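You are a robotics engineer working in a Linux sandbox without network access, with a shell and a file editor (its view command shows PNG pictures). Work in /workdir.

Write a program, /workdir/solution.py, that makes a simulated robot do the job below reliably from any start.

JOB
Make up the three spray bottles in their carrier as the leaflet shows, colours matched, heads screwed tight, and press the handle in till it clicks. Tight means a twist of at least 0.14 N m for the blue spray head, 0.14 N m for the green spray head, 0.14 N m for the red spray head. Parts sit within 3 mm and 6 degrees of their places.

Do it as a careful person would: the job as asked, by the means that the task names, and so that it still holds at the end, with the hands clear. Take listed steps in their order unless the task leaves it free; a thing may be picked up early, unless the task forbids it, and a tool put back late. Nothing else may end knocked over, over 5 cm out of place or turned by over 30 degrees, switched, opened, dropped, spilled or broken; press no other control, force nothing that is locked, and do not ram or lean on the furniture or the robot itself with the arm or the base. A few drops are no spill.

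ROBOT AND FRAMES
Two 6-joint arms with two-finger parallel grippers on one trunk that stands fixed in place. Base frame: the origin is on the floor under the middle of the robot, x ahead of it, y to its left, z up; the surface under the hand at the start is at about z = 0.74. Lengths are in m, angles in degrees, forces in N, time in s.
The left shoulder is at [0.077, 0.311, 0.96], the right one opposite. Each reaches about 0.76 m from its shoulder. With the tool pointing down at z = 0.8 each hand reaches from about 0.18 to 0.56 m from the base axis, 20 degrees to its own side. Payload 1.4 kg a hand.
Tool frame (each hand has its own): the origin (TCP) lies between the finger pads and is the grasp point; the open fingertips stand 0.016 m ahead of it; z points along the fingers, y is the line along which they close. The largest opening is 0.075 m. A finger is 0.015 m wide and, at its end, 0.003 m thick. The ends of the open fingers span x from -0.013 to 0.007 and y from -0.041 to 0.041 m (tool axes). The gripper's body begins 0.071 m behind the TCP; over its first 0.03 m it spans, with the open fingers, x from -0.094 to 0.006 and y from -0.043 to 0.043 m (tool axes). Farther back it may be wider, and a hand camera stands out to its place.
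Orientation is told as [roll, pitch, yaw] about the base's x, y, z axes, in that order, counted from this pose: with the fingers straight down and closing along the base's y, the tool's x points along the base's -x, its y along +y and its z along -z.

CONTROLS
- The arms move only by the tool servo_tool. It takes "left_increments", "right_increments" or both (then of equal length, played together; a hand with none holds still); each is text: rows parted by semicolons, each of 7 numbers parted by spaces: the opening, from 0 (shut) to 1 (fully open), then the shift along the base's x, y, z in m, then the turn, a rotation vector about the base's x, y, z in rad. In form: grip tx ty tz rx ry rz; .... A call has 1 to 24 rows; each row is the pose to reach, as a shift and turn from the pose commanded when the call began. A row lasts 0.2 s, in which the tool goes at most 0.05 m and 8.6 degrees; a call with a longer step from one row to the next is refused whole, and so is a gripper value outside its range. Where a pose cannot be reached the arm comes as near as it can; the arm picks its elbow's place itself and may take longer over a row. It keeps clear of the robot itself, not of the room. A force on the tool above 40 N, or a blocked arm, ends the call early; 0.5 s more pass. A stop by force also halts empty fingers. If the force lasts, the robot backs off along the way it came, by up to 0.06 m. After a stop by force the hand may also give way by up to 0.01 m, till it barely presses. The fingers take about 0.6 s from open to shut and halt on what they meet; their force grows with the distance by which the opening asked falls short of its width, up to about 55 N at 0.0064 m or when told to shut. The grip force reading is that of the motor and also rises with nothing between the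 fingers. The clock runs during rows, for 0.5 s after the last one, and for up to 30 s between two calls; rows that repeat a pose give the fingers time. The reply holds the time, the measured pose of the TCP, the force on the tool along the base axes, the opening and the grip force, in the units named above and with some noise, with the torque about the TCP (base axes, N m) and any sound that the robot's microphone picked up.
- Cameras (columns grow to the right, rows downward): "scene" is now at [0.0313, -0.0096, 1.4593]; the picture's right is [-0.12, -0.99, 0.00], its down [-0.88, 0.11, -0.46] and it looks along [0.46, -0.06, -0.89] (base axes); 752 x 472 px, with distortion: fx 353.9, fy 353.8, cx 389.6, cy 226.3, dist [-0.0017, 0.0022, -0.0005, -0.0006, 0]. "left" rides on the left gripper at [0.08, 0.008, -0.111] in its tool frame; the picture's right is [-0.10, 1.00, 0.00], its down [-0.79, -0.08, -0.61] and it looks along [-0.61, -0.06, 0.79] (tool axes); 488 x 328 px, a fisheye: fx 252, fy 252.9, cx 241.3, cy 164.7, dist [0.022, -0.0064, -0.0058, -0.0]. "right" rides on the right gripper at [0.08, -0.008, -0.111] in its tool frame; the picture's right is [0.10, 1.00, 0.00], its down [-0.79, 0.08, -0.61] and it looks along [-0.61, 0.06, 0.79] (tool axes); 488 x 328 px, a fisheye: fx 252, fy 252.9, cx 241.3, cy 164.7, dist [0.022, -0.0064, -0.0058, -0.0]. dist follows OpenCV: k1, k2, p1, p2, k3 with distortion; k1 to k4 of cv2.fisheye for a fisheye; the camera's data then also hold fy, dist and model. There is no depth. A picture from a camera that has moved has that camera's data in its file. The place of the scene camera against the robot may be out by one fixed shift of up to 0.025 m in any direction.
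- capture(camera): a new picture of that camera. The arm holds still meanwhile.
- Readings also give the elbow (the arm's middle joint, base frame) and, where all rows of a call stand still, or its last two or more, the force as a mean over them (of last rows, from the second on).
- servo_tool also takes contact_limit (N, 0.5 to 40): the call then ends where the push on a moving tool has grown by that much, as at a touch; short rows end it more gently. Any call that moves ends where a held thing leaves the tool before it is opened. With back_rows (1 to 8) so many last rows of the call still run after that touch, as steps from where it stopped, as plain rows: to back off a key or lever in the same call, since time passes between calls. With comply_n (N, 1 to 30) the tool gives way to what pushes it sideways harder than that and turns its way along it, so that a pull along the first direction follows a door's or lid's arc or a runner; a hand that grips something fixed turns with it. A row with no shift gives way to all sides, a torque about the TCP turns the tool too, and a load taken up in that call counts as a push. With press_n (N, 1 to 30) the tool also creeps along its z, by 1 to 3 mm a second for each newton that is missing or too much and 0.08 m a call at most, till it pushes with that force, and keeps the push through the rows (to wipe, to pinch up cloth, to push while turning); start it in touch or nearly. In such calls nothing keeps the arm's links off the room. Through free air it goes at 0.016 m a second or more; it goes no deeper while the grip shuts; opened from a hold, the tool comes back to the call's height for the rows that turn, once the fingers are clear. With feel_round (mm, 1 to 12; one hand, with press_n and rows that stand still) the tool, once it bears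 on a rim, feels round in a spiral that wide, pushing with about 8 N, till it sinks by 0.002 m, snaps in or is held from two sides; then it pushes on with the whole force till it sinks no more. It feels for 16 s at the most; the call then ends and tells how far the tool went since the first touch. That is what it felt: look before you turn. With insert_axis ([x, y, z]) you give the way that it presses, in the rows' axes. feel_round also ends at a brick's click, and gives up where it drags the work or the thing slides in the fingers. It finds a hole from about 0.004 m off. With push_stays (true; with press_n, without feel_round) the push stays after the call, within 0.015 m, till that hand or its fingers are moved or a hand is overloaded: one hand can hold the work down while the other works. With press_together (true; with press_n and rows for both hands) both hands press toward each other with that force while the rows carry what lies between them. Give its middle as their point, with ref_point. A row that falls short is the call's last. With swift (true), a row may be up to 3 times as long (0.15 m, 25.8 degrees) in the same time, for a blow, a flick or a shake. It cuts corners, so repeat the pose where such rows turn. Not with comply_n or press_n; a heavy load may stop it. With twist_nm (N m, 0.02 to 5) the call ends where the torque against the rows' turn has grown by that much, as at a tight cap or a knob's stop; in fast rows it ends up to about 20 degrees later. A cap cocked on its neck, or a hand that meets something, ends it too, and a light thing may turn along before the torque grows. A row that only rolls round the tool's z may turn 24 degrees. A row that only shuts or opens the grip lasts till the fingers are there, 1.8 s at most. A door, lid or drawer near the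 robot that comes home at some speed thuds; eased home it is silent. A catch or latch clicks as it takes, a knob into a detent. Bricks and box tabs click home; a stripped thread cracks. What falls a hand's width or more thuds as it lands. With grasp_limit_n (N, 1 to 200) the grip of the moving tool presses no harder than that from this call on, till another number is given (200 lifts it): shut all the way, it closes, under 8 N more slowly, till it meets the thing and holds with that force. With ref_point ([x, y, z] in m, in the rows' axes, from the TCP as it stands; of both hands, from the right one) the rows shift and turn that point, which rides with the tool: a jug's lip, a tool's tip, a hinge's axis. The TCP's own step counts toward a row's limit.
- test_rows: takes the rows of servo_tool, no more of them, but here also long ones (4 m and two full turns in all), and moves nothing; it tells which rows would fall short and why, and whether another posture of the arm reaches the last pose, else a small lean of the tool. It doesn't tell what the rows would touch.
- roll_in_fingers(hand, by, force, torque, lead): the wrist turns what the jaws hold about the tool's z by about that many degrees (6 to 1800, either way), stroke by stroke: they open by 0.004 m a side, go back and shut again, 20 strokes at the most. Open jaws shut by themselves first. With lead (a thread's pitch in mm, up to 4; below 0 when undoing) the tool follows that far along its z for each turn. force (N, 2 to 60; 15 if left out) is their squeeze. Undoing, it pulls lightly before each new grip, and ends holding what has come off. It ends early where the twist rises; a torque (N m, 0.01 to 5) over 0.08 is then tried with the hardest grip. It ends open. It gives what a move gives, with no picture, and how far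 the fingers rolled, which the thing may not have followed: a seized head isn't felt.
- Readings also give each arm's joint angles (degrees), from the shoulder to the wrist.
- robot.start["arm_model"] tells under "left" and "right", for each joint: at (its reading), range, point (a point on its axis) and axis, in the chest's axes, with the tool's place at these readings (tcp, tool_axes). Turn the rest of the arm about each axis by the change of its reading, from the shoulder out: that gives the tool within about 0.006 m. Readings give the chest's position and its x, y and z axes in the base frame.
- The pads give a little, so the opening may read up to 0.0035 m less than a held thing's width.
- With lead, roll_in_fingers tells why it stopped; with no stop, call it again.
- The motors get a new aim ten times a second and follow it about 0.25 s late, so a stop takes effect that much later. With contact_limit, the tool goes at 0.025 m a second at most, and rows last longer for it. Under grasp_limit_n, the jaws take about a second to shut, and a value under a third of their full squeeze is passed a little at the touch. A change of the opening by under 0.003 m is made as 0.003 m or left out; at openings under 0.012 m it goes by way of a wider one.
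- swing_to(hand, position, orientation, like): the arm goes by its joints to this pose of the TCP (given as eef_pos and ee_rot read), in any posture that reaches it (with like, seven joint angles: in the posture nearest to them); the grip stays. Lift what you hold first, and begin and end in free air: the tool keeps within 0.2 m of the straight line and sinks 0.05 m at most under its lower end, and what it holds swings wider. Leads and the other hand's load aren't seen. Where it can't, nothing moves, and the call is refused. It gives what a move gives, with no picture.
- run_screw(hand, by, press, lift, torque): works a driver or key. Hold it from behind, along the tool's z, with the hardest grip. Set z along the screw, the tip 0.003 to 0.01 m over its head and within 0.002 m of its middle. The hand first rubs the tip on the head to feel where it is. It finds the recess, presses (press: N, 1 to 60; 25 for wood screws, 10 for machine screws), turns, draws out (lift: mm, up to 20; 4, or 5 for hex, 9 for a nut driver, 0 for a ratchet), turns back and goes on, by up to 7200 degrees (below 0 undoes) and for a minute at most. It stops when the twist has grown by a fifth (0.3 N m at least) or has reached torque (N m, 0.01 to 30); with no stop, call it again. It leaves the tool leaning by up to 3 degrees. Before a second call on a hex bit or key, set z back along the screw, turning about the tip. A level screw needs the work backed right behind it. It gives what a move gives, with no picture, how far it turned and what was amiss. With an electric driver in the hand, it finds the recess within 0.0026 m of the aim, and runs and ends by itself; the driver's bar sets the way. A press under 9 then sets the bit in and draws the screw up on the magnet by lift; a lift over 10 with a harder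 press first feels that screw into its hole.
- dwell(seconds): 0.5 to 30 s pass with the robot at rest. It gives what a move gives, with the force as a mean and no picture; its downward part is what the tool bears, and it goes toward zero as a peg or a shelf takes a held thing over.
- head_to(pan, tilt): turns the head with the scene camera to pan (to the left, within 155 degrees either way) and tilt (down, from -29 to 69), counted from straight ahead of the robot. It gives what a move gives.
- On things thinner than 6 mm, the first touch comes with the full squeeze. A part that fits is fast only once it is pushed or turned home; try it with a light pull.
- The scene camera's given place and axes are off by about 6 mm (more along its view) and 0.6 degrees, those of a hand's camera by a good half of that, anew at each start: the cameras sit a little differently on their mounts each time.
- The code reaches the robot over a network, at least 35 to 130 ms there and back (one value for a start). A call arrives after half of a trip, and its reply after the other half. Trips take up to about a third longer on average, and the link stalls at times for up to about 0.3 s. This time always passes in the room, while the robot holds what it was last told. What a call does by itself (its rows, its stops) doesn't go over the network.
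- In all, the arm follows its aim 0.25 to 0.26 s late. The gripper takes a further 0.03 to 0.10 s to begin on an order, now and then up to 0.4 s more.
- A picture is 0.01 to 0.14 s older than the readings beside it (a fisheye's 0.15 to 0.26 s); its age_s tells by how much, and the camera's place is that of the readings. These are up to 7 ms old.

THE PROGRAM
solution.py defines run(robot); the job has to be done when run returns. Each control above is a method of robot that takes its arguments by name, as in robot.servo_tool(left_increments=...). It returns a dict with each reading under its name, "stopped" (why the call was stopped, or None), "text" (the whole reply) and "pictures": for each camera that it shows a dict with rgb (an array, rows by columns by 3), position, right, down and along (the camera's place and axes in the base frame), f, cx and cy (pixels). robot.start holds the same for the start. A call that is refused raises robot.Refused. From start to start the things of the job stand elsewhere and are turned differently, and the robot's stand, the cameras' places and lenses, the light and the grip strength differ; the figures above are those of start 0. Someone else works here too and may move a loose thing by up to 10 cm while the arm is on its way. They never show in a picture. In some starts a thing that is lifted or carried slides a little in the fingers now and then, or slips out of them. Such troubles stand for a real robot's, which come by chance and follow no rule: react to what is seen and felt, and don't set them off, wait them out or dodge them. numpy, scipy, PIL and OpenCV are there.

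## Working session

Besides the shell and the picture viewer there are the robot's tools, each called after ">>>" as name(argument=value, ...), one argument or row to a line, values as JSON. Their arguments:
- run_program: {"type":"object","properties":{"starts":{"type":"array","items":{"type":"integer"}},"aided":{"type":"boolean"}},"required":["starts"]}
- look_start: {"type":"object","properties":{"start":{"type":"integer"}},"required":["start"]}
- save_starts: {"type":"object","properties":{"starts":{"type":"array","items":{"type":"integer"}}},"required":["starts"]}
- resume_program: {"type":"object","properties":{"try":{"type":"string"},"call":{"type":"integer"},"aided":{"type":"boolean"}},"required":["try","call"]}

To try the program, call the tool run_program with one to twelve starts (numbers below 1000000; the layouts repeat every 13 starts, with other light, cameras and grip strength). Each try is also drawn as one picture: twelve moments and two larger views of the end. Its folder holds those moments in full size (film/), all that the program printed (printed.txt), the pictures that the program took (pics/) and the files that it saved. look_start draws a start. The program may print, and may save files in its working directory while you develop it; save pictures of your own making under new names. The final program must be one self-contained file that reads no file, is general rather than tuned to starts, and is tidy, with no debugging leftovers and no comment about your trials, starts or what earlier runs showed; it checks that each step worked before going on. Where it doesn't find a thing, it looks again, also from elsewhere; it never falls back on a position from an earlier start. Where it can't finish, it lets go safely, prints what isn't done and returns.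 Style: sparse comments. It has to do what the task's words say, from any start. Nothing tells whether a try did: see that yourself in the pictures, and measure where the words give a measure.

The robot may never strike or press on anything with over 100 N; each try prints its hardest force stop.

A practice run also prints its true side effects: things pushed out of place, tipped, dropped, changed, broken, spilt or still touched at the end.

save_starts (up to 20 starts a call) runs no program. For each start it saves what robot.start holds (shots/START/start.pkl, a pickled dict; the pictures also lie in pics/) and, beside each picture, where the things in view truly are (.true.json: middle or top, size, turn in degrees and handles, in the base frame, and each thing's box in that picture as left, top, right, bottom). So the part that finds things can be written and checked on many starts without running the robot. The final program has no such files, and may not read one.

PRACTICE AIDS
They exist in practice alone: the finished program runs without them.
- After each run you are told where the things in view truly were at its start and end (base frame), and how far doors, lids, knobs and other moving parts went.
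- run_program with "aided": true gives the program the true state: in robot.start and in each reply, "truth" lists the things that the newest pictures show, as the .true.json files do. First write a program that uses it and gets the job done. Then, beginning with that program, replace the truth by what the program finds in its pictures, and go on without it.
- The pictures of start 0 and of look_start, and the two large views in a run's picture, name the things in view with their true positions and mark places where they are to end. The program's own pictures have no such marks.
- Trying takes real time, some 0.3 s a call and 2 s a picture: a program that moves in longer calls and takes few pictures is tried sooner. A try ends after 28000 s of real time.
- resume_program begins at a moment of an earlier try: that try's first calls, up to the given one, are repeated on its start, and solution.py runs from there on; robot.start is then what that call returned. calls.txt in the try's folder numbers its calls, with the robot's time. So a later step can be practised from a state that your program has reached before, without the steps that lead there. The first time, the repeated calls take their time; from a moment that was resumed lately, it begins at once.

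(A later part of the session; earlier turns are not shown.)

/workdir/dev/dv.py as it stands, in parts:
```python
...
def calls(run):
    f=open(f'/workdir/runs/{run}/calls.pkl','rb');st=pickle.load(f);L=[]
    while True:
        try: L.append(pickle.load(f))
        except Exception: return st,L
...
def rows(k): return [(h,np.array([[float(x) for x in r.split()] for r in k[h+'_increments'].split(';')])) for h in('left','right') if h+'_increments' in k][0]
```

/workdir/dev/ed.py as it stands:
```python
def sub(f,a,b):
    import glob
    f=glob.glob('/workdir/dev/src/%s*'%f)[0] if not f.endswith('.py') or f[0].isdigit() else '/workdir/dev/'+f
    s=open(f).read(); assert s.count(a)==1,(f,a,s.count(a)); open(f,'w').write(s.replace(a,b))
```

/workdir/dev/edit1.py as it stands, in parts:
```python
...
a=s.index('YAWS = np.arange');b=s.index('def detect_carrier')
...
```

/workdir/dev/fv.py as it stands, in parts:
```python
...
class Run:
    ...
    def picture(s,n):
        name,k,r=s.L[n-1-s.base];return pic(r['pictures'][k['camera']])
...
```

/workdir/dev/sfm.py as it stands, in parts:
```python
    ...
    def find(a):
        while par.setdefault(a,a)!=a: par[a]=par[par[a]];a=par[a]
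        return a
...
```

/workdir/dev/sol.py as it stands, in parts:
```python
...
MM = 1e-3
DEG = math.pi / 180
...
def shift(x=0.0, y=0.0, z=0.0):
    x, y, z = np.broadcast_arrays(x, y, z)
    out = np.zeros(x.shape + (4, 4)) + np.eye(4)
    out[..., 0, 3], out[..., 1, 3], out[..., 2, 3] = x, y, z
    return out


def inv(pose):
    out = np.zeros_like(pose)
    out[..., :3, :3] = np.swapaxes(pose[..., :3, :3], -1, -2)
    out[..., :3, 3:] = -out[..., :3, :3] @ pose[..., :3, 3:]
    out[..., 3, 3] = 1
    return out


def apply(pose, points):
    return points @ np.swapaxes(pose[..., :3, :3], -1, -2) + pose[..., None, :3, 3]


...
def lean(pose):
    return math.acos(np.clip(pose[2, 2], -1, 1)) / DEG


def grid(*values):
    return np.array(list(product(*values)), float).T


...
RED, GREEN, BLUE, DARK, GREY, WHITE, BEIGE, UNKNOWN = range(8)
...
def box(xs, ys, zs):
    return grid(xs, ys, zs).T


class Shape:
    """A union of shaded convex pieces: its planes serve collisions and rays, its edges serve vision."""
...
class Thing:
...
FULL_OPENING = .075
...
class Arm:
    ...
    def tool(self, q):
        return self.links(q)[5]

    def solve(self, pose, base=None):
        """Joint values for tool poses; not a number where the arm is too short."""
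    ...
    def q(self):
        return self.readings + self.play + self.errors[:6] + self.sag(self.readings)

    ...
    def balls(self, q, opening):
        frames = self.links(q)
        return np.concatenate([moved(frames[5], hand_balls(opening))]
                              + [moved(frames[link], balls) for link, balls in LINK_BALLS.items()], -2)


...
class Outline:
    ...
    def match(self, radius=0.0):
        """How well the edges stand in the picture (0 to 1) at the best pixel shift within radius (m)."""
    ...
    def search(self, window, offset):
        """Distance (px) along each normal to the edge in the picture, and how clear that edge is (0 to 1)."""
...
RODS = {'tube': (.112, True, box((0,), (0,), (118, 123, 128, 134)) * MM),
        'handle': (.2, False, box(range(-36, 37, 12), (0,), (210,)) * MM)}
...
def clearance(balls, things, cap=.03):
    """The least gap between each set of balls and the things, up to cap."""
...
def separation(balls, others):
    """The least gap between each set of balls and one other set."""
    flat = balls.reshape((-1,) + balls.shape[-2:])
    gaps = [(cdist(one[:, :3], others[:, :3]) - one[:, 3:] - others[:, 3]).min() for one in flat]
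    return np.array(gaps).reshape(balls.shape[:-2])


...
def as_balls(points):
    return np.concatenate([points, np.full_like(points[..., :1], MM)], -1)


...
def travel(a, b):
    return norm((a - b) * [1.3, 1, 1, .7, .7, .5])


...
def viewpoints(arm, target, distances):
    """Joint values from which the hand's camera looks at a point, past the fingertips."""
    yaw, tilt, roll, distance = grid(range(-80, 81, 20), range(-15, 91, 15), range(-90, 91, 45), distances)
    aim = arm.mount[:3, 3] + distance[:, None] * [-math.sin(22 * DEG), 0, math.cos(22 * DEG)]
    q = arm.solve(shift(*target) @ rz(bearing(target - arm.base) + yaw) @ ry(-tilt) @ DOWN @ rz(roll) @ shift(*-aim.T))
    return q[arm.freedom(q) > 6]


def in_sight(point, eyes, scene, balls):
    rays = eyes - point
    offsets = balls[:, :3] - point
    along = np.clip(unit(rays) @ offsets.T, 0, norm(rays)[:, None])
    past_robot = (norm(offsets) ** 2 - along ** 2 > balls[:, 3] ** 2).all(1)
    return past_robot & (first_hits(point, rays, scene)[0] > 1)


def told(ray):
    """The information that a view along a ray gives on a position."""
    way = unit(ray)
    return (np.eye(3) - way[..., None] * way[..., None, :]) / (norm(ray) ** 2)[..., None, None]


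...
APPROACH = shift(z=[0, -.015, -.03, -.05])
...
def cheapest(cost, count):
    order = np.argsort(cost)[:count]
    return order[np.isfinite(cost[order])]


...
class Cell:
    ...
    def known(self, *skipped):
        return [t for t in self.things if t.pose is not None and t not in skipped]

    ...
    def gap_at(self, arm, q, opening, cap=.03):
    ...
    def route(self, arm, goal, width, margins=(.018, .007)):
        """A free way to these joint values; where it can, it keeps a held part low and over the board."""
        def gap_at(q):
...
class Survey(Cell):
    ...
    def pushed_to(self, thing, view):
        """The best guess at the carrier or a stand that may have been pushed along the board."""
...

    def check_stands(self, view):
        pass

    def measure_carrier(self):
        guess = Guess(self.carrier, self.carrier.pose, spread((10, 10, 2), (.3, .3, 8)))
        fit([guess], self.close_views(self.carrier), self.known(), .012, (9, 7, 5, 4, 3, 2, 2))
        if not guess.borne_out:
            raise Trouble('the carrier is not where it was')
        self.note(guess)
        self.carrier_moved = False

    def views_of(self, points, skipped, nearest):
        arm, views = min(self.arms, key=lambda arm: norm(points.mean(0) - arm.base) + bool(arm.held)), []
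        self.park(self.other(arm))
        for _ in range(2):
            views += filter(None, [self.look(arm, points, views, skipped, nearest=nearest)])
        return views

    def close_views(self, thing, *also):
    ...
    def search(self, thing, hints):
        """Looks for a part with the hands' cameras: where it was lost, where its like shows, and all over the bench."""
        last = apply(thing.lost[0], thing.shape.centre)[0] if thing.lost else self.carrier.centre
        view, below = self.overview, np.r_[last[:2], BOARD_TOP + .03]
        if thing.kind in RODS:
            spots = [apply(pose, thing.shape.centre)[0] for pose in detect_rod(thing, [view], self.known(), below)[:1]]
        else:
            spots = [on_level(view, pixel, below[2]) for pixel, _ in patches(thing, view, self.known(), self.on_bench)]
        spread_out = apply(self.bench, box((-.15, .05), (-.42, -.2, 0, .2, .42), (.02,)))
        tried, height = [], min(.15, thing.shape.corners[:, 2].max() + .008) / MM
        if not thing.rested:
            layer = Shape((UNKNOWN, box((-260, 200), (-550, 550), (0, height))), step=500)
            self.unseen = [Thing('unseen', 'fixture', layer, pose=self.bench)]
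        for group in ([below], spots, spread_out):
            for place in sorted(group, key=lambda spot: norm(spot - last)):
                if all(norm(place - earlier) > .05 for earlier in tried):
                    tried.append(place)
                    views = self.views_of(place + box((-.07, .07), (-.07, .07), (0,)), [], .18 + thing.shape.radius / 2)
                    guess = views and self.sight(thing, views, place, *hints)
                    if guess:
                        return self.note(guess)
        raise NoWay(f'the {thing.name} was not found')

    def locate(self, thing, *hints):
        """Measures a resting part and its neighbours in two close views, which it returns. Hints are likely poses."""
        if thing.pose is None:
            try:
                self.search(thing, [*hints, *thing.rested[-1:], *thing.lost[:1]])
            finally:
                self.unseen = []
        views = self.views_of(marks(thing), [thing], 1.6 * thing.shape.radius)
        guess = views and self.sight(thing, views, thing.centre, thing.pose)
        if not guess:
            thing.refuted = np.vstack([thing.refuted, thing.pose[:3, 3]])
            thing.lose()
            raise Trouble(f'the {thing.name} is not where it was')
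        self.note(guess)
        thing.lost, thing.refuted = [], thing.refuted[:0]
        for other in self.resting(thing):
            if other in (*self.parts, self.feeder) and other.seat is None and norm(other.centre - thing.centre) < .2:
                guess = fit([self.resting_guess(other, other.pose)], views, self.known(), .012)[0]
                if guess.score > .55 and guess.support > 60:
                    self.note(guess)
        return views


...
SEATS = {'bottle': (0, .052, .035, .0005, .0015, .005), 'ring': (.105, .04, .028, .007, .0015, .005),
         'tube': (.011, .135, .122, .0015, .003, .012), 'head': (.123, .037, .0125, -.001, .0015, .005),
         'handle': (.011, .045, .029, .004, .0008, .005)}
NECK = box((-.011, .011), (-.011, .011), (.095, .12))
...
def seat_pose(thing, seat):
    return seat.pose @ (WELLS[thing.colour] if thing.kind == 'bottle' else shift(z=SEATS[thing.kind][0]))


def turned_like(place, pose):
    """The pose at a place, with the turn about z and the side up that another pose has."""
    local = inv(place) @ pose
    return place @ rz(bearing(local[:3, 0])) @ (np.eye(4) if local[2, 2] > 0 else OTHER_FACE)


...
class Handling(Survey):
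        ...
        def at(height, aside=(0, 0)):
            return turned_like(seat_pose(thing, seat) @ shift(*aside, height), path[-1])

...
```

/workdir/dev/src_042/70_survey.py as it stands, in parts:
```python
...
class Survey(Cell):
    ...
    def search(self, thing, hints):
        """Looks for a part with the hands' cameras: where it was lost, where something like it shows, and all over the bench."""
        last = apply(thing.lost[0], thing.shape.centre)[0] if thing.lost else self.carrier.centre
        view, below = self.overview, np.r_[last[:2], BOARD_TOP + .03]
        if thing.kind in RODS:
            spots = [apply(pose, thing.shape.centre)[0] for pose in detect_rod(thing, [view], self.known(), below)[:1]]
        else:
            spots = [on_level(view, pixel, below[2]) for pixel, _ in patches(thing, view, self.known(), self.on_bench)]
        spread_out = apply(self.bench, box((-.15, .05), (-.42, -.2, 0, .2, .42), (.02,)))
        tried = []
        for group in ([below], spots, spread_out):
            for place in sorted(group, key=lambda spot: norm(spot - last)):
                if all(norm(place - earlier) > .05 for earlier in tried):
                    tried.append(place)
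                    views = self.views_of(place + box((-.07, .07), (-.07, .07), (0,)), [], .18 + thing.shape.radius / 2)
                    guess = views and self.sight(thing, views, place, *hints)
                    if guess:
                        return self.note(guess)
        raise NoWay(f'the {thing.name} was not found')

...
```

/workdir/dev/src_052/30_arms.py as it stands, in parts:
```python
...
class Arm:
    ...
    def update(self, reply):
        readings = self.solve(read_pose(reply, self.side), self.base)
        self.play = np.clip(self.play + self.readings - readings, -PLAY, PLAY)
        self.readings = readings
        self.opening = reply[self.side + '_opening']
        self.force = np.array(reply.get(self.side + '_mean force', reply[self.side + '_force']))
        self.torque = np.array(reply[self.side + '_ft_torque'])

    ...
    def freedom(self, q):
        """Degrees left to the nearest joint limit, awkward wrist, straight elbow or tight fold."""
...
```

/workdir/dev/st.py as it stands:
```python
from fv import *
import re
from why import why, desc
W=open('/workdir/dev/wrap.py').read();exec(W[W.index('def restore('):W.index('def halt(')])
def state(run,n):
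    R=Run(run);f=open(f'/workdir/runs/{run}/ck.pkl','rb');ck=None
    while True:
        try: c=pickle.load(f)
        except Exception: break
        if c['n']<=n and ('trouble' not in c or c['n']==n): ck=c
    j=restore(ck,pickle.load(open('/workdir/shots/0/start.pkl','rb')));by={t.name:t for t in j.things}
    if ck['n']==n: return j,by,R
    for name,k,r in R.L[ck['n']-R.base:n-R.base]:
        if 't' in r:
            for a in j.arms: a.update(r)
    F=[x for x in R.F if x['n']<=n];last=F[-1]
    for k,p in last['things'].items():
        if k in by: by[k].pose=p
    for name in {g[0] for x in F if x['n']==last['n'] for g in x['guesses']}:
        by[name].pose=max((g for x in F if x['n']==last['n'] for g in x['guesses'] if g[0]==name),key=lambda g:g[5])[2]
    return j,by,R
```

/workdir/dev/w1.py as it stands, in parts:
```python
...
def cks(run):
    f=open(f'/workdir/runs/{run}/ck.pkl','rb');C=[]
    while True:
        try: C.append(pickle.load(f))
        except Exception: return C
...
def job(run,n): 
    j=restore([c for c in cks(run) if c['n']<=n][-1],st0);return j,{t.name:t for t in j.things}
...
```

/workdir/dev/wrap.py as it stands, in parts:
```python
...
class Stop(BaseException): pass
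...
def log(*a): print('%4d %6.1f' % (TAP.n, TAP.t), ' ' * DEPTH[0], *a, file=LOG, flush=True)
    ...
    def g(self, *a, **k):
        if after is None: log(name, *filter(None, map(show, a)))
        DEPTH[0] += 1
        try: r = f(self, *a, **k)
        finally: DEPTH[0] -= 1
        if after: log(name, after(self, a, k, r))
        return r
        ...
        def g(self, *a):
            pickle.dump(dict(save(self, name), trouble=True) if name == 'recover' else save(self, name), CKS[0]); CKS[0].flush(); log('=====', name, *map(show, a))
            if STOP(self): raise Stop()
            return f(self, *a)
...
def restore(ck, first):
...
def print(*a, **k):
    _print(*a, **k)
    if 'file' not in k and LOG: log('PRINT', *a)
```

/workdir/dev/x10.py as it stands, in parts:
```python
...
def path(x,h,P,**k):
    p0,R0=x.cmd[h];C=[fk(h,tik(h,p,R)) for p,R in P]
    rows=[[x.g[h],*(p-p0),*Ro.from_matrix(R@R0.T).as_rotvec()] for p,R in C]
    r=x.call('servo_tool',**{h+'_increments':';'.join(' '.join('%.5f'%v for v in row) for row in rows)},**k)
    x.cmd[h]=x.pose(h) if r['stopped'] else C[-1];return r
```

```bash
cd /workdir/dev; cat > e_.py <<'E'
from ed import sub
sub('70', """    def check_stands(self, view):
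        pass
""", """    def check_stands(self, view):
        for stand in self.stands:
            outline = self.outline(stand, view)
            if outline.share > .5 and outline.match(.008)[0] < .3 * outline.trust:
                guess = self.pushed_to(stand, view)
                if guess.score > .5:
                    self.move_stand(stand, guess.pose)

    def move_stand(self, stand, pose):
        \"\"\"Notes a stand's new pose, and with it those of the rods that are or were in it.\"\"\"
        def carried(place):
            inside = place is not None and lean(place) < 15 and clearance(as_balls(place[None, :3, 3]), [stand]) < 0
            return pose @ inv(stand.pose) @ place if inside else place

        for rod in (*self.tubes, self.handle):
            rod.pose, rod.rested, rod.lost = carried(rod.pose), [*map(carried, rod.rested)], [*map(carried, rod.lost)]
        stand.pose = pose
""")
sub('70', """        tried, height = [], min(.15, thing.shape.corners[:, 2].max() + .008) / MM
        if not thing.rested:
            layer = Shape((UNKNOWN, box((-260, 200), (-550, 550), (0, height))), step=500)
            self.unseen = [Thing('unseen', 'fixture', layer, pose=self.bench)]
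        for group""", """        tried = []
        for group""")
sub('70', """    def locate(self, thing, *hints):
        \"\"\"Measures a resting part and its neighbours in two close views, which it returns. Hints are likely poses.\"\"\"
        if thing.pose is None:
            try:
                self.search(thing, [*hints, *thing.rested[-1:], *thing.lost[:1]])
            finally:
                self.unseen = []
""", """    def find(self, thing, hints):
        \"\"\"Seeks a lost part, and keeps the hands clear of where it may still stand.\"\"\"
        for pose in thing.rested[-1:] or thing.lost[:1]:
            asides = (0, -.025, .025) if thing.kind in RODS and lean(pose) < 15 else (0,)
            hints += tuple(shift(*grid(asides, asides)) @ pose)
        self.unseen = [Thing('unseen', 'fixture', thing.shape, pose=pose) for pose in hints]
        if thing.rested:
            hints += tuple(thing.lost[:1])
        else:
            height = min(.15, thing.shape.corners[:, 2].max() + .008) / MM
            layer = Shape((UNKNOWN, box((-260, 200), (-550, 550), (0, height))), step=500)
            self.unseen.append(Thing('unseen', 'fixture', layer, pose=self.bench))
        try:
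            self.search(thing, hints)
        finally:
            self.unseen = []

    def locate(self, thing, *hints):
        \"\"\"Measures a resting part and its neighbours in two close views, which it returns. Hints are likely poses.\"\"\"
        if thing.pose is None:
            self.find(thing, hints)
""")
E
python e_.py; ./build.sh; python lint.py | grep -v "unused local"; awk 'length>120' sol.py; grep -n "^def grid" -A4 src/10_geometry.py; grep -n "^def shift" -A8 src/10_geometry.py
for r in 053_start107 053_start114 053_start101; do echo "== $r"; grep -n "PRINT" ../runs/$r/log.txt | cut -c1-150; done
```

```text
125:def grid(*values):
126-    return np.array(list(product(*values)), float).T
127-
128-
129-DOWN = ry(180)
70:def shift(x=0.0, y=0.0, z=0.0):
71-    x, y, z = np.broadcast_arrays(x, y, z)
72-    out = np.zeros(x.shape + (4, 4)) + np.eye(4)
73-    out[..., 0, 3], out[..., 1, 3], out[..., 2, 3] = x, y, z
74-    return out
75-
76-
77-def inv(pose):
78-    out = np.zeros_like(pose)
== 053_start107
225: 235  444.6  PRINT Trying again: the red ring could not be lifted: stopped in row 6 (left hand): the held thing left the tool; the commanded pose 
247: 251  474.0  PRINT Trying again: the left hand did not get hold of the red ring.
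493: 459  883.2  PRINT Trying again: the right hand cannot reach that far.
514: 482  933.2  PRINT Trying again: the right hand did not get hold of the red head.
519: 485  935.8  PRINT Trying again: the right arm stopped on its way: right hand out of reach, approached as far as the arm can.
730: 672 1314.6  PRINT Trying again: the right hand met something: right hand out of reach, approached as far as the arm can.
735: 675 1316.8  PRINT Trying again: the right arm stopped on its way: right hand out of reach, approached as far as the arm can.
1066: 992 2021.1  PRINT Done.
1067: 992 2021.1  PRINT 992 calls, t 2021, real 3835, cpu 158
== 053_start114
752: 694 1470.3  PRINT Trying again: the green bottle is not seen where it should be.
763: 703 1490.3  PRINT Trying again: the green bottle is not seen where it should be.
774: 712 1510.0  PRINT Trying again: the green bottle is not seen where it should be.
804: 737 1565.0  PRINT Trying again: the left hand did not get hold of the green head.
1012: 917 1968.8  PRINT Done.
1013: 917 1968.8  PRINT 917 calls, t 1969, real 3789, cpu 148
== 053_start101
442: 421  808.6  PRINT Trying again: the blue head does not go in.
737: 697 1395.2  PRINT Trying again: the right arm has no free way.
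945: 896 1840.2  PRINT Done.
946: 896 1840.2  PRINT 896 calls, t 1840, real 3650, cpu 142
```

```bash
cd /workdir; sed -n '476,530p;712,742p' runs/053_start107/log.txt | cut -c1-190; echo; sed -n '738,805p' runs/053_start114/log.txt | cut -c1-190
```

```text
 440  841.5  ===== advance red head red bottle
 440  841.5  insert L red bottle
 444  855.4   look R [  5. -21.   3.]
 447  864.2   look R [-25. -10.  11.]
 448  864.2   fit fitted red head 0.81/352 [-0.3  0.2  0.1  1.1  0.1 -0.9] | red bottle 0.56/190 [-0.7 -0.5 -0.8 -0.2 -0.2  0. ]
 449  866.3   slide L miss [-1.3 -0.4 -1.5 -0.1  0.2  0.2] F [0.  0.  0.5]  part [-1.5 -0.4 -1.5]
 450  867.5   slide L miss [ 0.1 -0.4  0.4  0.1 -0.  -0.2] F [-1.6  0.6  0.2]  part [ 0.1 -0.3  0.3]
 451  869.2   slide L miss [ 1.   1.3  0.7 -0.2  0.  -0.1] F [-0.1  0.3  0.6] CL part [0.9 1.1 0.8]
 452  870.5   slide L miss [ 1.2 -0.3  1.5 -0.2 -0.2  0.3] F [-1.2  1.1  3.6] CL part [ 1.5 -0.4  1.5]
 452  870.5  let_go L
 453  871.7   set_jaws (L,0.04) open 40.5
 454  874.6   withdraw L [-64.3  -1.1 -78.7   0.2   0.1   0.2] F [-0.2 -0.3 -0.7]
 456  874.6   fit check_seated red head 0.82/236 [ 0.3 -0.3  0.4  0.6  1.5 -0.3] | red bottle 0.40/38 [-0.6 -0.1  0.5  0.  -0.2 -0. ]
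 456  874.6   fit check_seated red head 0.82/236 [-1.   0.  -0.2  0.7  1.8 -0.3] | red bottle 0.40/38 [-0.7 -0.2  0.5  0.1 -0.2 -0. ]
 456  874.6  check_seated True [-0.1  0.4  0.2 -1.3  1.2  0. ]
 456  874.6  ===== screw_on red head
 459  883.2   fit confirm red head 0.31/122 [ 6.   1.2 -0.1  0.  -0.2 -1.3]
 459  883.2  PRINT Trying again: the right hand cannot reach that far.
 459  883.2  ===== recover
 459  883.2  recover
 461  884.4   refresh
 465  895.1    look R [ -4. -21.   5.]
 467  898.7    look R [-15. -14.   9.]
 467  898.7    fit inspect carrier 0.72/445 [-0.5  2.1 -0.4  0.4 -0.3  0.1] | blue bottle 0.65/206 [ 0.5 -0.5 -1.2 -0.3 -0.3  2.4]
 467  898.7   inspect [  0.7   1.    0.8   0.1  -0.  152.9]
 470  907.3   look L [-11.  16.  10.]
 472  911.3   look L [-22.  -2.  -0.]
 472  911.3   fit inspect carrier 0.47/203 [-2.3  1.6  0.1  0.3 -0.1  0.1] | red bottle 0.38/130 [-0.5  0.7  0.7  0.1 -0.1 -0. ] | red head 0.77/305 [-8.  -1.1  0.9 -0.5 -1.5 -2.2]
 472  911.3  inspect [ -57.5    0.  -121.8] off 224.7
 472  911.3  ===== screw_on red head
 476  922.0   fit confirm red head 0.87/126 [ 5.5 -0.2  1.4 -0.   0.7 -0.4]
 477  923.9   slide R miss [15.3  7.2 -1.8  2.  -3.8 -0. ] F [-1.9  1.1 -1.7] 
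 478  925.7   slide R miss [ 2.7  0.3 -0.5  0.3 -1.1 -0.1] F [-1.   1.3 -1.4] 
 479  926.8   slide R miss [-0.7  1.  -1.7  0.1 -0.4 -0.1] F [ 0.6  1.  -1. ] 
 480  929.9   slide R miss [-21.3 -12.    3.1  -3.4   6.5   0.1] F [ 0.7 -0.3 -0.4] CL
 480  929.9   let_go R 0.04
 481  930.9    set_jaws (R,0.04) open 40.5
 482  933.2    withdraw R [-50.6 -39.9 -23.2   6.5  -1.6 -12.3] F [-4.3  0.4 -2.4]
 482  933.2  PRINT Trying again: the right hand did not get hold of the red head.
 482  933.2  ===== recover
 482  933.2  recover
 484  934.3   refresh
 485  935.8    !! servo_tool {'right hand out of reach, approached as far as the arm can': 'row 4 (row 4: joint 4 at its end (1 is at the shoulder); short by 0.012 m and 1.0 degrees)'}
 485  935.8  PRINT Trying again: the right arm stopped on its way: right hand out of reach, approached as far as the arm can.
 485  935.8  ===== recover
 485  935.8  recover
 487  936.9   refresh
 493  949.9    look L [ 3. 21.  5.]
 496  956.6    look L [-16.  -2.  24.]
 496  956.6    fit inspect carrier 0.70/440 [-1.5  2.  -0.3 -0.1  0.   3.4] | blue bottle 0.50/180 [-1.1 -1.7 -0.  -0.1  0.1  0. ]
 496  956.6    fit inspect carrier 0.70/440 [-1.5  1.9 -0.3 -0.1  0.   3.4] | blue bottle 0.51/182 [-1.  -1.6 -0.1 -0.   0.1  5. ]
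 496  956.6    fit inspect carrier 0.70/440 [-1.5  2.  -0.3 -0.1  0.   3.4] | blue bottle 0.50/179 [-1.  -1.6 -0.1 -0.1  0.1 -2.2]
 496  956.6    fit inspect carrier 0.70/440 [-1.5  2.  -0.3 -0.1  0.   3.4] | blue bottle 0.50/179 [-1.1 -1.6 -0.1 -0.1  0.1 -3.1]
 496  956.6    fit inspect carrier 0.70/440 [-1.5  1.9 -0.3 -0.1  0.   3.4] | blue bottle 0.51/182 [-1.  -1.6 -0.1 -0.   0.1  5. ]
 496  956.6    fit inspect carrier 0.70/441 [-1.4  2.  -0.3 -0.1  0.   3.4] | blue bottle 0.50/178 [-1.  -1.6 -0.1 -0.1  0.1  0.8]
 652 1269.1  check_seated True [-0.1  0.5  0.8  0.3  0.1 -0. ]
 652 1269.1  ===== screw_on green head
 656 1281.6   fit confirm green head 0.46/135 [-0.5 -2.4  0.3  0.2  0.3 -0.9]
 657 1282.9   slide L miss [ 2.8 -0.6  2.  -0.2 -0.3  0. ] F [-1.8  2.4 -0.7] 
 658 1284.1   slide L miss [-0.4  1.4 -1.4  0.3  0.3  0.4] F [ 1.4 -1.4  0.3] 
 659 1287.2   slide L miss [-0.7  1.2  0.6 -0.2  0.  -0.3] F [-1.8  1.6 -0.3] CL
 660 1288.3   slide L miss [-0.7  0.7 -0.3  0.1  0.2  0.1] F [-2.3  2.  -0.9] 
 661 1289.9   set_jaws (L,0,200) open 33.0
 661 1289.9  close_in (L,green head) w33 t30 open 33.0
 664 1297.2  stroke (L,-90,6) False {}
 664 1297.2  let_go L
 665 1298.4   set_jaws (L,0.044) open 43.5
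 666 1301.3   withdraw L [-51.6  -0.4 -88.5  -0.2 -15.    0.1] F [ 0.7 -0.8 -0.4]
 666 1301.3  ===== screw_on green head
 670 1311.7   fit confirm green head 0.72/97 [ 0.3 -1.4  0.5 -0.5  0.1  2. ]
 671 1313.6   slide R miss [19.1 11.8 -2.4  2.8 -4.5 -0.1] F [ 0.8  0.8 -1.1] 
 672 1314.6    !! servo_tool {'right hand out of reach, approached as far as the arm can': 'row 2 (row 2: joint 4 at its end (1 is at the shoulder); short by 0.006 m and 2.0 degrees)'}
 672 1314.6   slide R miss [14.7  9.2 -3.4  2.3 -3.7 -0.1] F [ 1.6  1.  -0.3] 
 672 1314.6  PRINT Trying again: the right hand met something: right hand out of reach, approached as far as the arm can.
 672 1314.6  ===== recover
 672 1314.6  recover
 674 1315.6   refresh
 675 1316.8    !! servo_tool {'right hand out of reach, approached as far as the arm can': 'row 2 (row 2: joint 4 at its end (1 is at the shoulder); short by 0.011 m and 2.0 degrees)'}
 675 1316.8  PRINT Trying again: the right arm stopped on its way: right hand out of reach, approached as far as the arm can.
 675 1316.8  ===== recover
 675 1316.8  recover
 677 1317.9   refresh
 682 1329.5    look L [-10.  20.   3.]
 684 1334.9    look L [-17.   1.  23.]
 684 1334.9    fit inspect carrier 0.69/413 [ 5.9 -4.7  1.   0.5  0.2  5.2] | blue bottle 0.47/162 [ 6.6 -9.6  0.4  0.7  0.5  1.1]
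 684 1334.9    fit inspect carrier 0.69/412 [ 5.9 -4.7  1.   0.5  0.2  5.2] | blue bottle 0.47/160 [ 6.5 -9.6  0.3  0.7  0.6  0.7]

 684 1445.9    fit confirm green head 0.84/408 [-0.9 -1.   0.2 -0.1 -0.1 -0.1]
 685 1449.2    slide L miss [-0.2 -1.3  0.  -0.  -0.2  0.1] F [-0.1  0.6  0.3] CL
 686 1450.4    slide L miss [-0.3 -0.3  0.3  0.   0.1 -0. ] F [ 0.7 -0.6 -0.6] 
 687 1452.2    set_jaws (L,0,40) open 24.6
 687 1452.2   close_in (L,green head) w24 t-50 open 24.6
 687 1452.2   let_go R 0.047
 688 1453.4    set_jaws (R,0.047) open 46.8
 689 1455.8    withdraw R [ -0.4   3.3 -49.4  -0.6  -0.   -0.6] F [ 1.1  0.8 -0.6]
 691 1459.5   fit fitted green head 0.67/45 [-1.4 -1.4 -1.5  0.7  2.7 -3. ]
 691 1459.5  ===== advance green head green bottle
 691 1459.5  insert L green bottle
 693 1470.3   look R NONE
 693 1470.3   look R NONE
 694 1470.3   fit fitted green head 0.80/63 [ 0.5  0.3 -0.9  0.5  0.1 -0.5] | green bottle 0.00/0 [0. 0. 0. 0. 0. 0.]
 694 1470.3  PRINT Trying again: the green bottle is not seen where it should be.
 694 1470.3  ===== recover
 694 1470.3  recover
 696 1471.7   refresh
 699 1479.1  ===== advance green head green bottle
 699 1479.1  insert L green bottle
 702 1490.3   slide L miss [ 0.6  0.3  0.7 -0.   0.1 -0.2] F [-0.8  0.9 -0.6]  part [0.5 0.3 0.7]
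 702 1490.3   look R NONE
 702 1490.3   look R NONE
 702 1490.3   look R NONE
 703 1490.3   fit fitted green head 0.80/62 [ 0.7  0.3 -1.1  0.5 -0.5 -0.5] | green bottle 0.00/0 [0. 0. 0. 0. 0. 0.]
 703 1490.3  PRINT Trying again: the green bottle is not seen where it should be.
 703 1490.3  ===== recover
 703 1490.3  recover
 705 1491.9   refresh
 708 1499.3  ===== advance green head green bottle
 708 1499.3  insert L green bottle
 711 1510.0   slide L miss [ 0.3  0.9  0.4  0.4 -0.1  0. ] F [-0.4  1.1  0.1]  part [0.4 1.3 0.4]
 711 1510.0   look R NONE
 711 1510.0   look R NONE
 711 1510.0   look R NONE
 712 1510.0   fit fitted green head 0.79/60 [ 0.9  0.2 -1.1  0.4 -0.8 -0.5] | green bottle 0.00/0 [0. 0. 0. 0. 0. 0.]
 712 1510.0  PRINT Trying again: the green bottle is not seen where it should be.
 712 1510.0  ===== recover
 712 1510.0  recover
 714 1511.7   set_down L
 714 1511.7    put_down L
 718 1523.5     fit fitted green head 0.81/63 [-0.   0.1 -0.6  1.2 -0.4 -0.2]
 719 1526.0     slide L miss [-0.7 -0.   0.2  0.1 -0.  -0. ] F [-0.5 -0.   0.4] CL part [-0.6  0.1  0.2]
 720 1527.4     slide L miss [ 2.  -0.2  0.6 -0.2 -0.4  0.1] F [ 0.  -0.4  0.5] CL part [ 2.3 -0.4  0.6]
 720 1527.4     let_go L
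 721 1528.7      set_jaws (L,0.04) open 39.7
 722 1531.5      withdraw L [ 63.    0.6 -79.2  -0.3   0.2  -0. ] F [ 0.5 -0.2 -0.4]
 722 1531.5   refresh
 724 1535.2  ===== advance green head green bottle
 724 1535.2  refresh
 725 1535.2  locate green head
 728 1542.1   look L [ 7. 14.  7.]
 731 1549.4   look L [-4. -5. 16.]
 731 1549.4    fit sight green head 0.04/319 [  7.1 -11.3   3.7   3.8  14.1  11.2]
 731 1549.4    fit sight green head 0.89/310 [-0.9 -2.  -1.2 -0.  -0.5  0. ]
 731 1549.4    fit sight green head 0.58/333 [-0.6 -0.5 -0.2 -0.3  0.8 -0.9]
 731 1549.4    fit sight green head 0.57/335 [ -4.9  -4.8   0.2  -7.3   5.2 -10.2]
 731 1549.4   sight 0.89/310 at [416.5  65.8 761.6] lean 98
 731 1549.4  pick (4.23,L,295) w33 t105{}
 731 1549.4  pick L green head 295 ()
 733 1556.8    fit confirm green head 0.88/460 [-0.1 -0.5  0.7  0.   0.8 -0.4]
 734 1558.2    slide L miss [-0.9  1.2 -0.4  0.1  0.1 -0.1] F [-0.7  0.3 -0.1] 
 735 1561.3    slide L miss [ 9.8 -9.5  4.1 -2.2 -2.3 -0. ] F [-0.9  0.3  1.6] CL
 735 1561.3    let_go L 0.044
 736 1562.3     set_jaws (L,0.044) open 43.9
 737 1565.0     withdraw L [-17.7   4.  -66.9   0.3 -11.8   1. ] F [ 1.3 -1.1 -0.1]
 737 1565.0  PRINT Trying again: the left hand did not get hold of the green head.
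 737 1565.0  ===== recover
```

```bash
cd /workdir/dev; sed -n '/^class Arm/,$p' src/30_arms.py; python - <<'E'
from w1 import *
np.set_printoptions(precision=1,suppress=True,linewidth=200)
R=Run('053_start107');j,by=job('053_start107',666);a=j.arms[1]
print('errors',a.errors[:6],a.errors[6:9]*1e3); print([x['range'] for x in R.st['arm_model']['right']['joints']] if 'joints' in R.st['arm_model']['right'] else R.st['arm_model']['right'])
for n in [*range(457,460),*range(474,486),*range(667,677)]:
    name,k,r=R.L[n-1]
    if 't' in r and name=='servo_tool' and 'right_increments' in k:
        a.update(r);rw=rows(k)[1]
        print(n,r['right_joint angles'],'free %.1f'%a.freedom(a.q),len(rw),rw[-1,1:4]*1e3,rw[-1,4:]/DEG,r['right_eef_pos'])
E
```

```text
class Arm:
    """Kinematics of one arm. Joint values are the true ones unless they are called readings."""

    ERRORS = np.r_[.3, .5, .5, 4, 4, 4, np.full(3, .02), spread(5, .4)]

    def __init__(self, side, start):
        self.side, self.sign = side, 1 if side == 'right' else -1
        self.base = np.array([.06, -.3 * self.sign, .96])
        self.errors = np.zeros(15)  # joint offsets, shift of the base, camera mount
        self.given_mount = inv(read_pose(start, side)) @ picture_pose(start['pictures'][side])
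        self.command = read_pose(start, side)
        self.opening = start[side + '_opening']
        self.jaws = self.opening
        self.held, self.hold = None, None  # the thing in the fingers and its pose in the tool's frame
        self.grasp, self.mishaps = None, 0
        self.lag = np.zeros(6)
        self.way = np.zeros(6)
        self.refused = []  # joint values at which the controller would not go on
        self.play = np.zeros(6)
        self.readings = self.solve(self.command, self.base)
        self.update(start)

    def update(self, reply):
        readings = self.solve(read_pose(reply, self.side), self.base)
        self.play = np.clip(self.play + self.readings - readings, -PLAY, PLAY)
        self.readings = readings
        self.opening = reply[self.side + '_opening']
        self.force = np.array(reply.get(self.side + '_mean force', reply[self.side + '_force']))
        self.torque = np.array(reply[self.side + '_ft_torque'])

    def anchor(self):
        """Takes the pose at which the free arm has come to rest as the measure of its command."""
        self.lag = LEAD * self.way
        self.command = self.links(self.readings + self.play + self.lag, self.base)[5]

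    def links(self, q, base=None):
        q = np.moveaxis(q, -1, 0)
        steps = (shift(*(self.base + self.errors[6:9] if base is None else base)) @ rz(self.sign * q[0]),
                 shift(.02) @ ry(q[1]), shift(z=UPPER_ARM) @ ry(q[2] - 90), shift(.245, 0, .06) @ ry(q[3] - 90),
                 shift(z=-.074) @ rx(-self.sign * (q[4] - 90)), rz(-self.sign * q[5]) @ DOWN @ WRIST_TO_TCP)
        frames = [steps[0]]
        for step in steps[1:]:
            frames.append(frames[-1] @ step)
        return frames

    def tool(self, q):
        return self.links(q)[5]

    def solve(self, pose, base=None):
        """Joint values for tool poses; not a number where the arm is too short."""
        wrist = pose @ inv(WRIST_TO_TCP)
        place = wrist[..., :3, 3] - (self.base + self.errors[6:9] if base is None else base)
        heading = bearing(place)
        m = rz(-heading) @ wrist @ DOWN
        pitch = np.arctan2(m[..., 0, 2], m[..., 2, 2])
        out = np.hypot(place[..., 0], place[..., 1]) - .02 + .074 * np.sin(pitch)
        up = place[..., 2] + .074 * np.cos(pitch)
        with np.errstate(invalid='ignore'):
            elbow = np.arccos((out ** 2 + up ** 2 - UPPER_ARM ** 2 - FOREARM ** 2) / (2 * UPPER_ARM * FOREARM))
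        q1 = np.arctan2(out, up) - np.arctan2(FOREARM * np.sin(elbow), UPPER_ARM + FOREARM * np.cos(elbow))
        q2 = elbow + ELBOW_BEND
        q4 = math.pi / 2 + self.sign * np.arcsin(np.clip(m[..., 1, 2], -1, 1))
        q5 = -self.sign * np.arctan2(m[..., 1, 0], m[..., 1, 1])
        return np.stack([self.sign * heading * DEG, q1, q2, pitch + math.pi - q1 - q2, q4, q5], -1) / DEG

    def freedom(self, q):
        """Degrees left to the nearest joint limit, awkward wrist, straight elbow or tight fold."""
        readings = q - self.errors[:6]
        low = np.maximum(JOINT_LOW, [-75, -48, 27, -88, 15, -118])
        high = np.minimum(JOINT_HIGH, [100, 118, 175, 88, 165, 118])
        out = UPPER_ARM * np.sin(q[..., 1] * DEG) + FOREARM * np.sin((q[..., 1] + q[..., 2]) * DEG - ELBOW_BEND)
        to_limit = np.minimum(readings - low, high - readings).min(-1)
        return np.nan_to_num(np.minimum(to_limit, (out - .06) / .003), nan=-99)

    def axes(self, q):
        frames = self.links(q)
        ways = [frames[0][:3, 2] * self.sign, frames[1][:3, 1], frames[2][:3, 1], frames[3][:3, 1],
                frames[4][:3, 0] * -self.sign, frames[5][:3, 2] * self.sign]
        return np.array(ways), np.array([frames[i][:3, 3] for i in (0, 1, 2, 3, 4, 4)]), frames

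    def levers(self, q, point):
        """Joint torques for each unit of force and of torque at a point of the tool."""
        ways, places, frames = self.axes(q)
        return np.c_[np.cross(ways, apply(frames[5], point) - places), ways]

    def sag(self, q):
        ways, places, frames = self.axes(q)
        torque = np.zeros(6)
        for link, mass, centre in LINK_MASSES:
            lever = apply(frames[link], np.array(centre)) - places
            torque += 9.81 * mass * (lever[:, 0] * ways[:, 1] - lever[:, 1] * ways[:, 0]) * (np.arange(6) <= link)
        return SAG * torque

    def readings_for(self, q):
        return q - self.errors[:6] - self.sag(q - self.errors[:6])

    @property
    def q(self):
        return self.readings + self.play + self.errors[:6] + self.sag(self.readings)

    @property
    def pose(self):
        return self.tool(self.q)

    @property
    def mount(self):
        return self.given_mount @ pose_of(self.errors[9:])

    def balls(self, q, opening):
        frames = self.links(q)
        return np.concatenate([moved(frames[5], hand_balls(opening))]
                              + [moved(frames[link], balls) for link, balls in LINK_BALLS.items()], -2)


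def padded(balls):
    """An arm's balls with the room that the controller keeps round its links."""
    rank = np.arange(balls.shape[-2]) - len(HAND)
    return balls + np.outer((rank >= 0) & (rank < sum(map(len, LINK_BALLS.values()))), [0, 0, 0, .018])
errors [ 0.6 -0.  -0.1  4.6  3.2 -1.7] [ 5.6  6.2 -1.8]
{'at': [-26.95, 5.49, 0.0, 91.01, 83.41, 90.39, -26.71], 'range': [[-148.0, 173.0], [-88.0, 118.0], [0.0, 0.0], [2.0, 175.0], [-88.0, 88.0], [2.0, 178.0], [-118.0, 118.0]], 'point': [[0.06, -0.3, -0.0409], [0.0778, -0.309, 0.0], [0.0778, -0.309, 0.0], [0.1004, -0.3205, 0.2628], [0.3234, -0.4339, 0.2947], [0.3587, -0.4519, 0.2207], [0.3235, -0.4342, 0.1854]], 'axis': [[0.0, 0.0, 1.0], [0.4532, 0.8914, 0.0], [0.0, 0.0, 0.0], [0.4532, 0.8914, 0.0], [0.4532, 0.8914, 0.0], [-0.8914, 0.4532, -0.0016], [-0.0017, -0.0068, -1.0]], 'slides': [False, False, False, False, False, False, False], 'tcp': [0.2792, -0.4349, 0.0544], 'tool_axes': [[-1.0, 0.0042, 0.0017], [0.0042, 1.0, -0.0069], [-0.0017, -0.0068, -1.0]]}
458 [33.9, 54.4, 0.0, 33.8, 76.1, 58.5, -66.7] free 7.0 19 [135.3  10.2 -38.3] [-17.2  -2.4  81.6] [0.4667, 0.0364, 0.9483]
474 [19.0, 36.8, 0.0, 48.6, 74.3, 28.1, -58.1] free 13.3 18 [235.2 470.2  23.6] [ 37.6 -28.8 121.6] [0.4531, -0.0282, 1.069]
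475 [24.0, 56.6, 0.0, 35.5, 75.9, 26.7, -84.1] free 8.4 8 [ 23.   53.1 -99.5] [  2.6 -10.8  16.5] [0.4845, 0.0302, 0.9719]
477 [23.4, 57.9, 0.0, 33.3, 75.4, 26.5, -83.6] free 6.6 6 [-5.6 -8.9  0.3] [-1.6  3.7 -1.2] [0.4937, 0.0287, 0.9715]
478 [23.4, 55.6, 0.0, 36.9, 76.9, 27.0, -83.2] free 9.4 6 [-14.2  -7.8   1.1] [-2.3  3.1  0.1] [0.4814, 0.0222, 0.9724]
479 [23.8, 55.5, 0.0, 37.6, 77.1, 26.8, -83.0] free 10.5 3 [-4.5  3.2 -0. ] [0.2 1.4 0.6] [0.4768, 0.0247, 0.9706]
480 [28.6, 52.3, 0.0, 47.9, 69.6, 27.3, -73.8] free 12.4 9 [-15.4  39.2 -21.3] [-0.3  0.4  0.2] [0.4394, 0.0531, 0.9504]
481 [28.6, 52.3, 0.0, 47.8, 69.6, 27.3, -73.8] free 12.4 2 [0. 0. 0.] [-0.  0. -0.] [0.4393, 0.0531, 0.9504]
482 [28.6, 58.3, 0.0, 26.6, 71.8, 27.3, -74.9] free 0.1 9 [-0.7 -0.5 43.2] [-0.1  0.1  0.4] [0.4789, 0.0744, 1.0031]
485 [13.4, 44.7, 0.0, 40.8, 77.9, 33.0, -68.0] free 9.8 23 [-261.5 -572.2   50.3] [ -27.5   38.7 -143.9] [0.5061, -0.0734, 1.031]
668 [23.4, 43.5, 0.0, 44.7, 80.7, 73.4, -71.6] free 7.1 18 [277.9 394.1 -70.4] [ -3.8  11.1 128.4] [0.4959, -0.1034, 0.976]
669 [31.0, 50.0, 0.0, 39.7, 79.5, 72.0, -77.5] free 8.4 7 [-17.   68.5 -28.4] [ 0.4  0.6 13.2] [0.486, -0.0313, 0.9484]
671 [30.5, 51.6, 0.0, 36.8, 79.0, 71.8, -79.5] free 8.8 6 [-6.2 -9.8  1.9] [-1.7  2.5  1.4] [0.4988, -0.0289, 0.9497]
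672 [30.6, 50.9, 0.0, 38.0, 79.4, 71.8, -79.5] free 8.4 7 [-18.4 -13.2   0.5] [-3.3  4.3  0. ] [0.4941, -0.031, 0.9489]
675 [24.8, 46.3, 0.0, 41.1, 80.4, 72.1, -76.7] free 7.6 22 [-278.2 -468.1   97. ] [   9.1   -7.4 -142.6] [0.5049, -0.0827, 0.9714]
```

```bash
cd /workdir/dev; grep -h "out of reach" ../runs/0[45]*/log.txt | grep '!!' | sed 's/.*!! servo_tool//; s/short by.*//; s/row [0-9]*//g' | sort | uniq -c | sort -rn | head; grep -c "at its end" ../runs/0[45]*/log.txt | grep -v ":0"; cat > s2.py <<'E'
from w1 import *
import glob,os,sys
np.set_printoptions(precision=1,suppress=True,linewidth=200)
for d in sorted(glob.glob('/workdir/runs/05[013]*')):
    run=os.path.basename(d);st,L=calls(run);j=restore(cks(run)[0],st0);s=run
    for a in j.arms:
        Q=np.array([r[a.side+'_joint angles'] for _,_,r in L if 't' in r])
        s+='  %s err %s max4 %.1f min4 %.1f'%(a.side[0],a.errors[3:6],Q[:,4].max(),Q[:,4].min())
    print(s)
E
python s2.py
```

```text
      3  {'right hand out of reach, approached as far as the arm can': ' (: joint 4 at its end (1 is at the shoulder); 
      2  {'right hand out of reach, approached as far as the arm can': " (: the arm would meet the robot's body; 
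../runs/053_start107/log.txt:3
050_start100  l err [-0.8  1.3  1.7] max4 87.0 min4 -78.1  r err [-2.7 -0.8  0.9] max4 86.0 min4 -80.6
050_start113  l err [-1.   1.2  1.1] max4 86.7 min4 -63.4  r err [-2.4 -1.   1.1] max4 84.5 min4 -76.0
050_start35  l err [-1.   1.2  1.3] max4 87.2 min4 -63.5  r err [-2.4 -0.9  0.9] max4 86.8 min4 -58.6
050_start70  l err [-2.2 -0.6 -1.3] max4 80.1 min4 -59.4  r err [-1.2 -1.2  0.4] max4 87.5 min4 -45.0
050_start72  l err [ 0.4 -2.2 -4.6] max4 77.3 min4 -80.7  r err [ 1.  -0.6 -1. ] max4 87.5 min4 -85.4
050_start73  l err [1.7 1.7 0.7] max4 67.6 min4 -75.4  r err [-1.4  0.5 -3.9] max4 86.8 min4 -52.7
050_start75  l err [2.9 1.6 0.9] max4 74.4 min4 -76.1  r err [-2.1  1.5 -1. ] max4 86.9 min4 -52.4
050_start77  l err [-1.6  2.4 -1.7] max4 79.0 min4 -69.8  r err [-0.8  2.2 -3. ] max4 85.5 min4 -81.1
050_start81  l err [ 2.2  2.5 -1.9] max4 83.9 min4 -71.4  r err [ 4.4  3.2 -1.5] max4 83.2 min4 -55.0
050_start82  l err [ 0.9 -1.8  0.8] max4 86.1 min4 -51.1  r err [-0.3 -0.2  1.8] max4 86.8 min4 -57.6
050_start87  l err [-1.   1.3  1.7] max4 87.0 min4 -64.9  r err [-2.3 -0.8  0.8] max4 84.2 min4 -57.9
050_start90  l err [-1.9  2.5 -2. ] max4 79.8 min4 -73.4  r err [-0.5  2.2 -2.5] max4 86.7 min4 -81.0
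051_start103  l err [-1.8  2.4 -2.3] max4 87.4 min4 -75.8  r err [-0.6  2.3 -2.9] max4 86.6 min4 -61.7
051_start78  l err [ 2.   1.8 -1.2] max4 85.8 min4 -63.1  r err [ 2.   0.8 -1.3] max4 85.9 min4 -36.8
051_start79  l err [-1.  3.  3.] max4 87.3 min4 -61.7  r err [0.3 2.7 1. ] max4 86.5 min4 -58.3
051_start80  l err [ 1.5 -0.2 -2. ] max4 84.4 min4 -36.3  r err [-2.  -0.3  1.9] max4 86.7 min4 -67.9
051_start83  l err [-1.9 -0.6 -1.1] max4 85.5 min4 -71.1  r err [-1.3 -1.2  0.6] max4 86.7 min4 -44.4
051_start84  l err [-1.2 -0.3  2.2] max4 79.2 min4 -68.2  r err [-3.7  1.6 -1. ] max4 85.9 min4 -41.3
051_start85  l err [ 0.  -2.1 -4.8] max4 78.0 min4 -82.6  r err [ 1.3 -0.6 -1.1] max4 87.5 min4 -58.7
051_start86  l err [1.6 1.6 0.7] max4 67.7 min4 -82.5  r err [-1.1  0.5 -4. ] max4 87.1 min4 -41.8
051_start88  l err [3.1 1.7 0.4] max4 81.0 min4 -74.6  r err [-2.1  1.5 -1. ] max4 87.6 min4 -55.2
051_start89  l err [ 1.8  0.6 -0.2] max4 84.9 min4 -63.3  r err [-3.7  1.6 -0.9] max4 86.4 min4 -79.3
051_start94  l err [ 2.7  2.5 -2. ] max4 85.2 min4 -69.1  r err [ 4.7  3.3 -1.7] max4 84.0 min4 -75.1
051_start95  l err [ 0.8 -1.7  0.4] max4 87.1 min4 -81.2  r err [-0.3 -0.2  2.6] max4 85.6 min4 -54.6
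053_start101  l err [ 3.   1.6 -0.1] max4 77.4 min4 -64.9  r err [-2.3  1.5 -0.7] max4 87.1 min4 -32.1
053_start104  l err [ 1.8  1.8 -0.7] max4 86.7 min4 -12.2  r err [ 1.9  0.8 -1.9] max4 86.0 min4 -27.2
053_start105  l err [-0.8  3.   2.6] max4 85.9 min4 -56.0  r err [-0.   2.8  1.6] max4 86.5 min4 -70.5
053_start106  l err [ 1.2 -0.1 -2. ] max4 86.4 min4 -37.3  r err [-1.9 -0.2  1.6] max4 86.9 min4 -49.1
053_start107  l err [ 2.1  2.5 -1.8] max4 84.5 min4 -55.5  r err [ 4.6  3.2 -1.7] max4 83.4 min4 -54.8
053_start109  l err [-1.6 -0.6 -1.5] max4 81.8 min4 -69.2  r err [-1.2 -1.2  0.6] max4 87.2 min4 -44.7
053_start114  l err [3.1 1.7 0.4] max4 81.7 min4 -73.1  r err [-2.2  1.5 -0.9] max4 86.7 min4 -51.6
053_start120  l err [ 2.1  2.5 -1.9] max4 85.2 min4 -70.8  r err [ 4.5  3.2 -1.4] max4 83.1 min4 -61.9
053_start121  l err [ 1.  -1.8  0.5] max4 86.8 min4 -81.9  r err [-0.2 -0.1  2.6] max4 86.7 min4 -56.3
053_start129  l err [-1.7  2.4 -1.4] max4 86.7 min4 -64.5  r err [-0.8  2.3 -2.6] max4 86.1 min4 -64.9
053_start139  l err [-1.1  1.3  0.7] max4 79.8 min4 -48.0  r err [-2.4 -0.8  0.8] max4 81.1 min4 -50.4
053_start97  l err [-1.4 -0.3  2.2] max4 78.4 min4 -68.7  r err [-3.5  1.6 -1.1] max4 86.6 min4 -65.1
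```

```bash
cd /workdir/dev; grep -n "JOINT_LOW\|JOINT_HIGH" src/*.py; cat > s3.py <<'E'
from st import *
j,by,R=state('053_start114',693);L,A=j.arms
thing,seat=by['green head'],by['green bottle'];thing.pose=L.pose@L.hold
print('left q',L.q,'right q',A.q,'tool',L.pose[:3,3],L.pose[:3,2])
_,hover,touch,last,*_=SEATS['head'];at=lambda h:turned_like(seat_pose(thing,seat)@shift(z=h),thing.pose)
tools=L.solve(at(last)@inv(L.hold)@APPROACH[[0,2]]);avoid=[L.balls(q,L.opening+.015) for q in tools]
points=np.vstack([apply(at(0),box((-.008,.008),(-.008,.008),(touch+.003,hover+.006))),apply(seat.pose,NECK)]);skipped=[thing,seat,*seat.riders]
middle=points.mean(0);q=viewpoints(A,middle,(.17,.22,.29,.38,.5));print(len(q))
eyes=(A.tool(q)@A.mount)[:,:3,3];scene=[(t.shape,t.pose) for t in j.known(*skipped)];balls=L.balls(L.q,L.opening)
share=np.mean([in_sight(p,eyes,scene,balls) for p in points],0);print('share',np.percentile(share,[10,50,90,100]))
cost=travel(q,A.q)/300-np.log(np.linalg.det(3*np.eye(3)+told(eyes-middle)*share[:,None,None]**2));cost[share<=.3*share.max()]=np.inf
order=cheapest(cost,5000);print('finite',len(order));g=j.gap_at(A,q[order],FULL_OPENING)
for r in np.flatnonzero(g>.022)[:25]:
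    i=order[r];sep=min(separation(A.balls(q[i],FULL_OPENING),k) for k in avoid)
    print(r,q[i].round(),'share %.2f gap %.3f sep %.3f'%(share[i],g[r],sep),((eyes[i]-middle)*100).round(),sep>.025 and j.route(A,q[i],FULL_OPENING) is not None)
print((g>.022).sum(),'gap here',j.gap_at(A,A.q[None],FULL_OPENING))
cv2.imwrite('/workdir/v/a.png',np.hstack([cv2.resize(R.picture(695)['rgb'],(752,472)),cv2.resize(R.picture(694)['rgb'],(702,472))])[...,::-1])
E
python s3.py
```

```text
src/30_arms.py:5:JOINT_LOW = np.array([-148, -88, 2, -88, 2, -118.])
src/30_arms.py:6:JOINT_HIGH = np.array([173, 118, 175, 88, 178, 118.])
src/30_arms.py:132:        low = np.maximum(JOINT_LOW, [-75, -48, 27, -88, 15, -118])
src/30_arms.py:133:        high = np.minimum(JOINT_HIGH, [100, 118, 175, 88, 165, 118])
left q [  70.854   56.581   40.9     69.381  133.181 -108.416] right q [-50.04  -20.082 107.528  68.604  90.323 -19.91 ] tool [ 0.379 -0.164  0.97 ] [ 0.701  0.068 -0.71 ]
437
share [0.    0.875 1.    1.   ]
finite 298
219 [-16.  14.  95.  80.  46. -57.] share 1.00 gap 0.026 sep 0.023 [-11. -23.  14.] False
1 gap here [0.03]Traceback (most recent call last):
  File "/workdir/dev/s3.py", line 17, in <module>
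    cv2.imwrite('/workdir/v/a.png',np.hstack([cv2.resize(R.picture(695)['rgb'],(752,472)),cv2.resize(R.picture(694)['rgb'],(702,472))])[...,::-1])
                                                         ~~~~~~~~~^^^^^
  File "/workdir/dev/fv.py", line 12, in picture
    name,k,r=s.L[n-1-s.base];return pic(r['pictures'][k['camera']])
                                                      ~^^^^^^^^^^
KeyError: 'camera'
```

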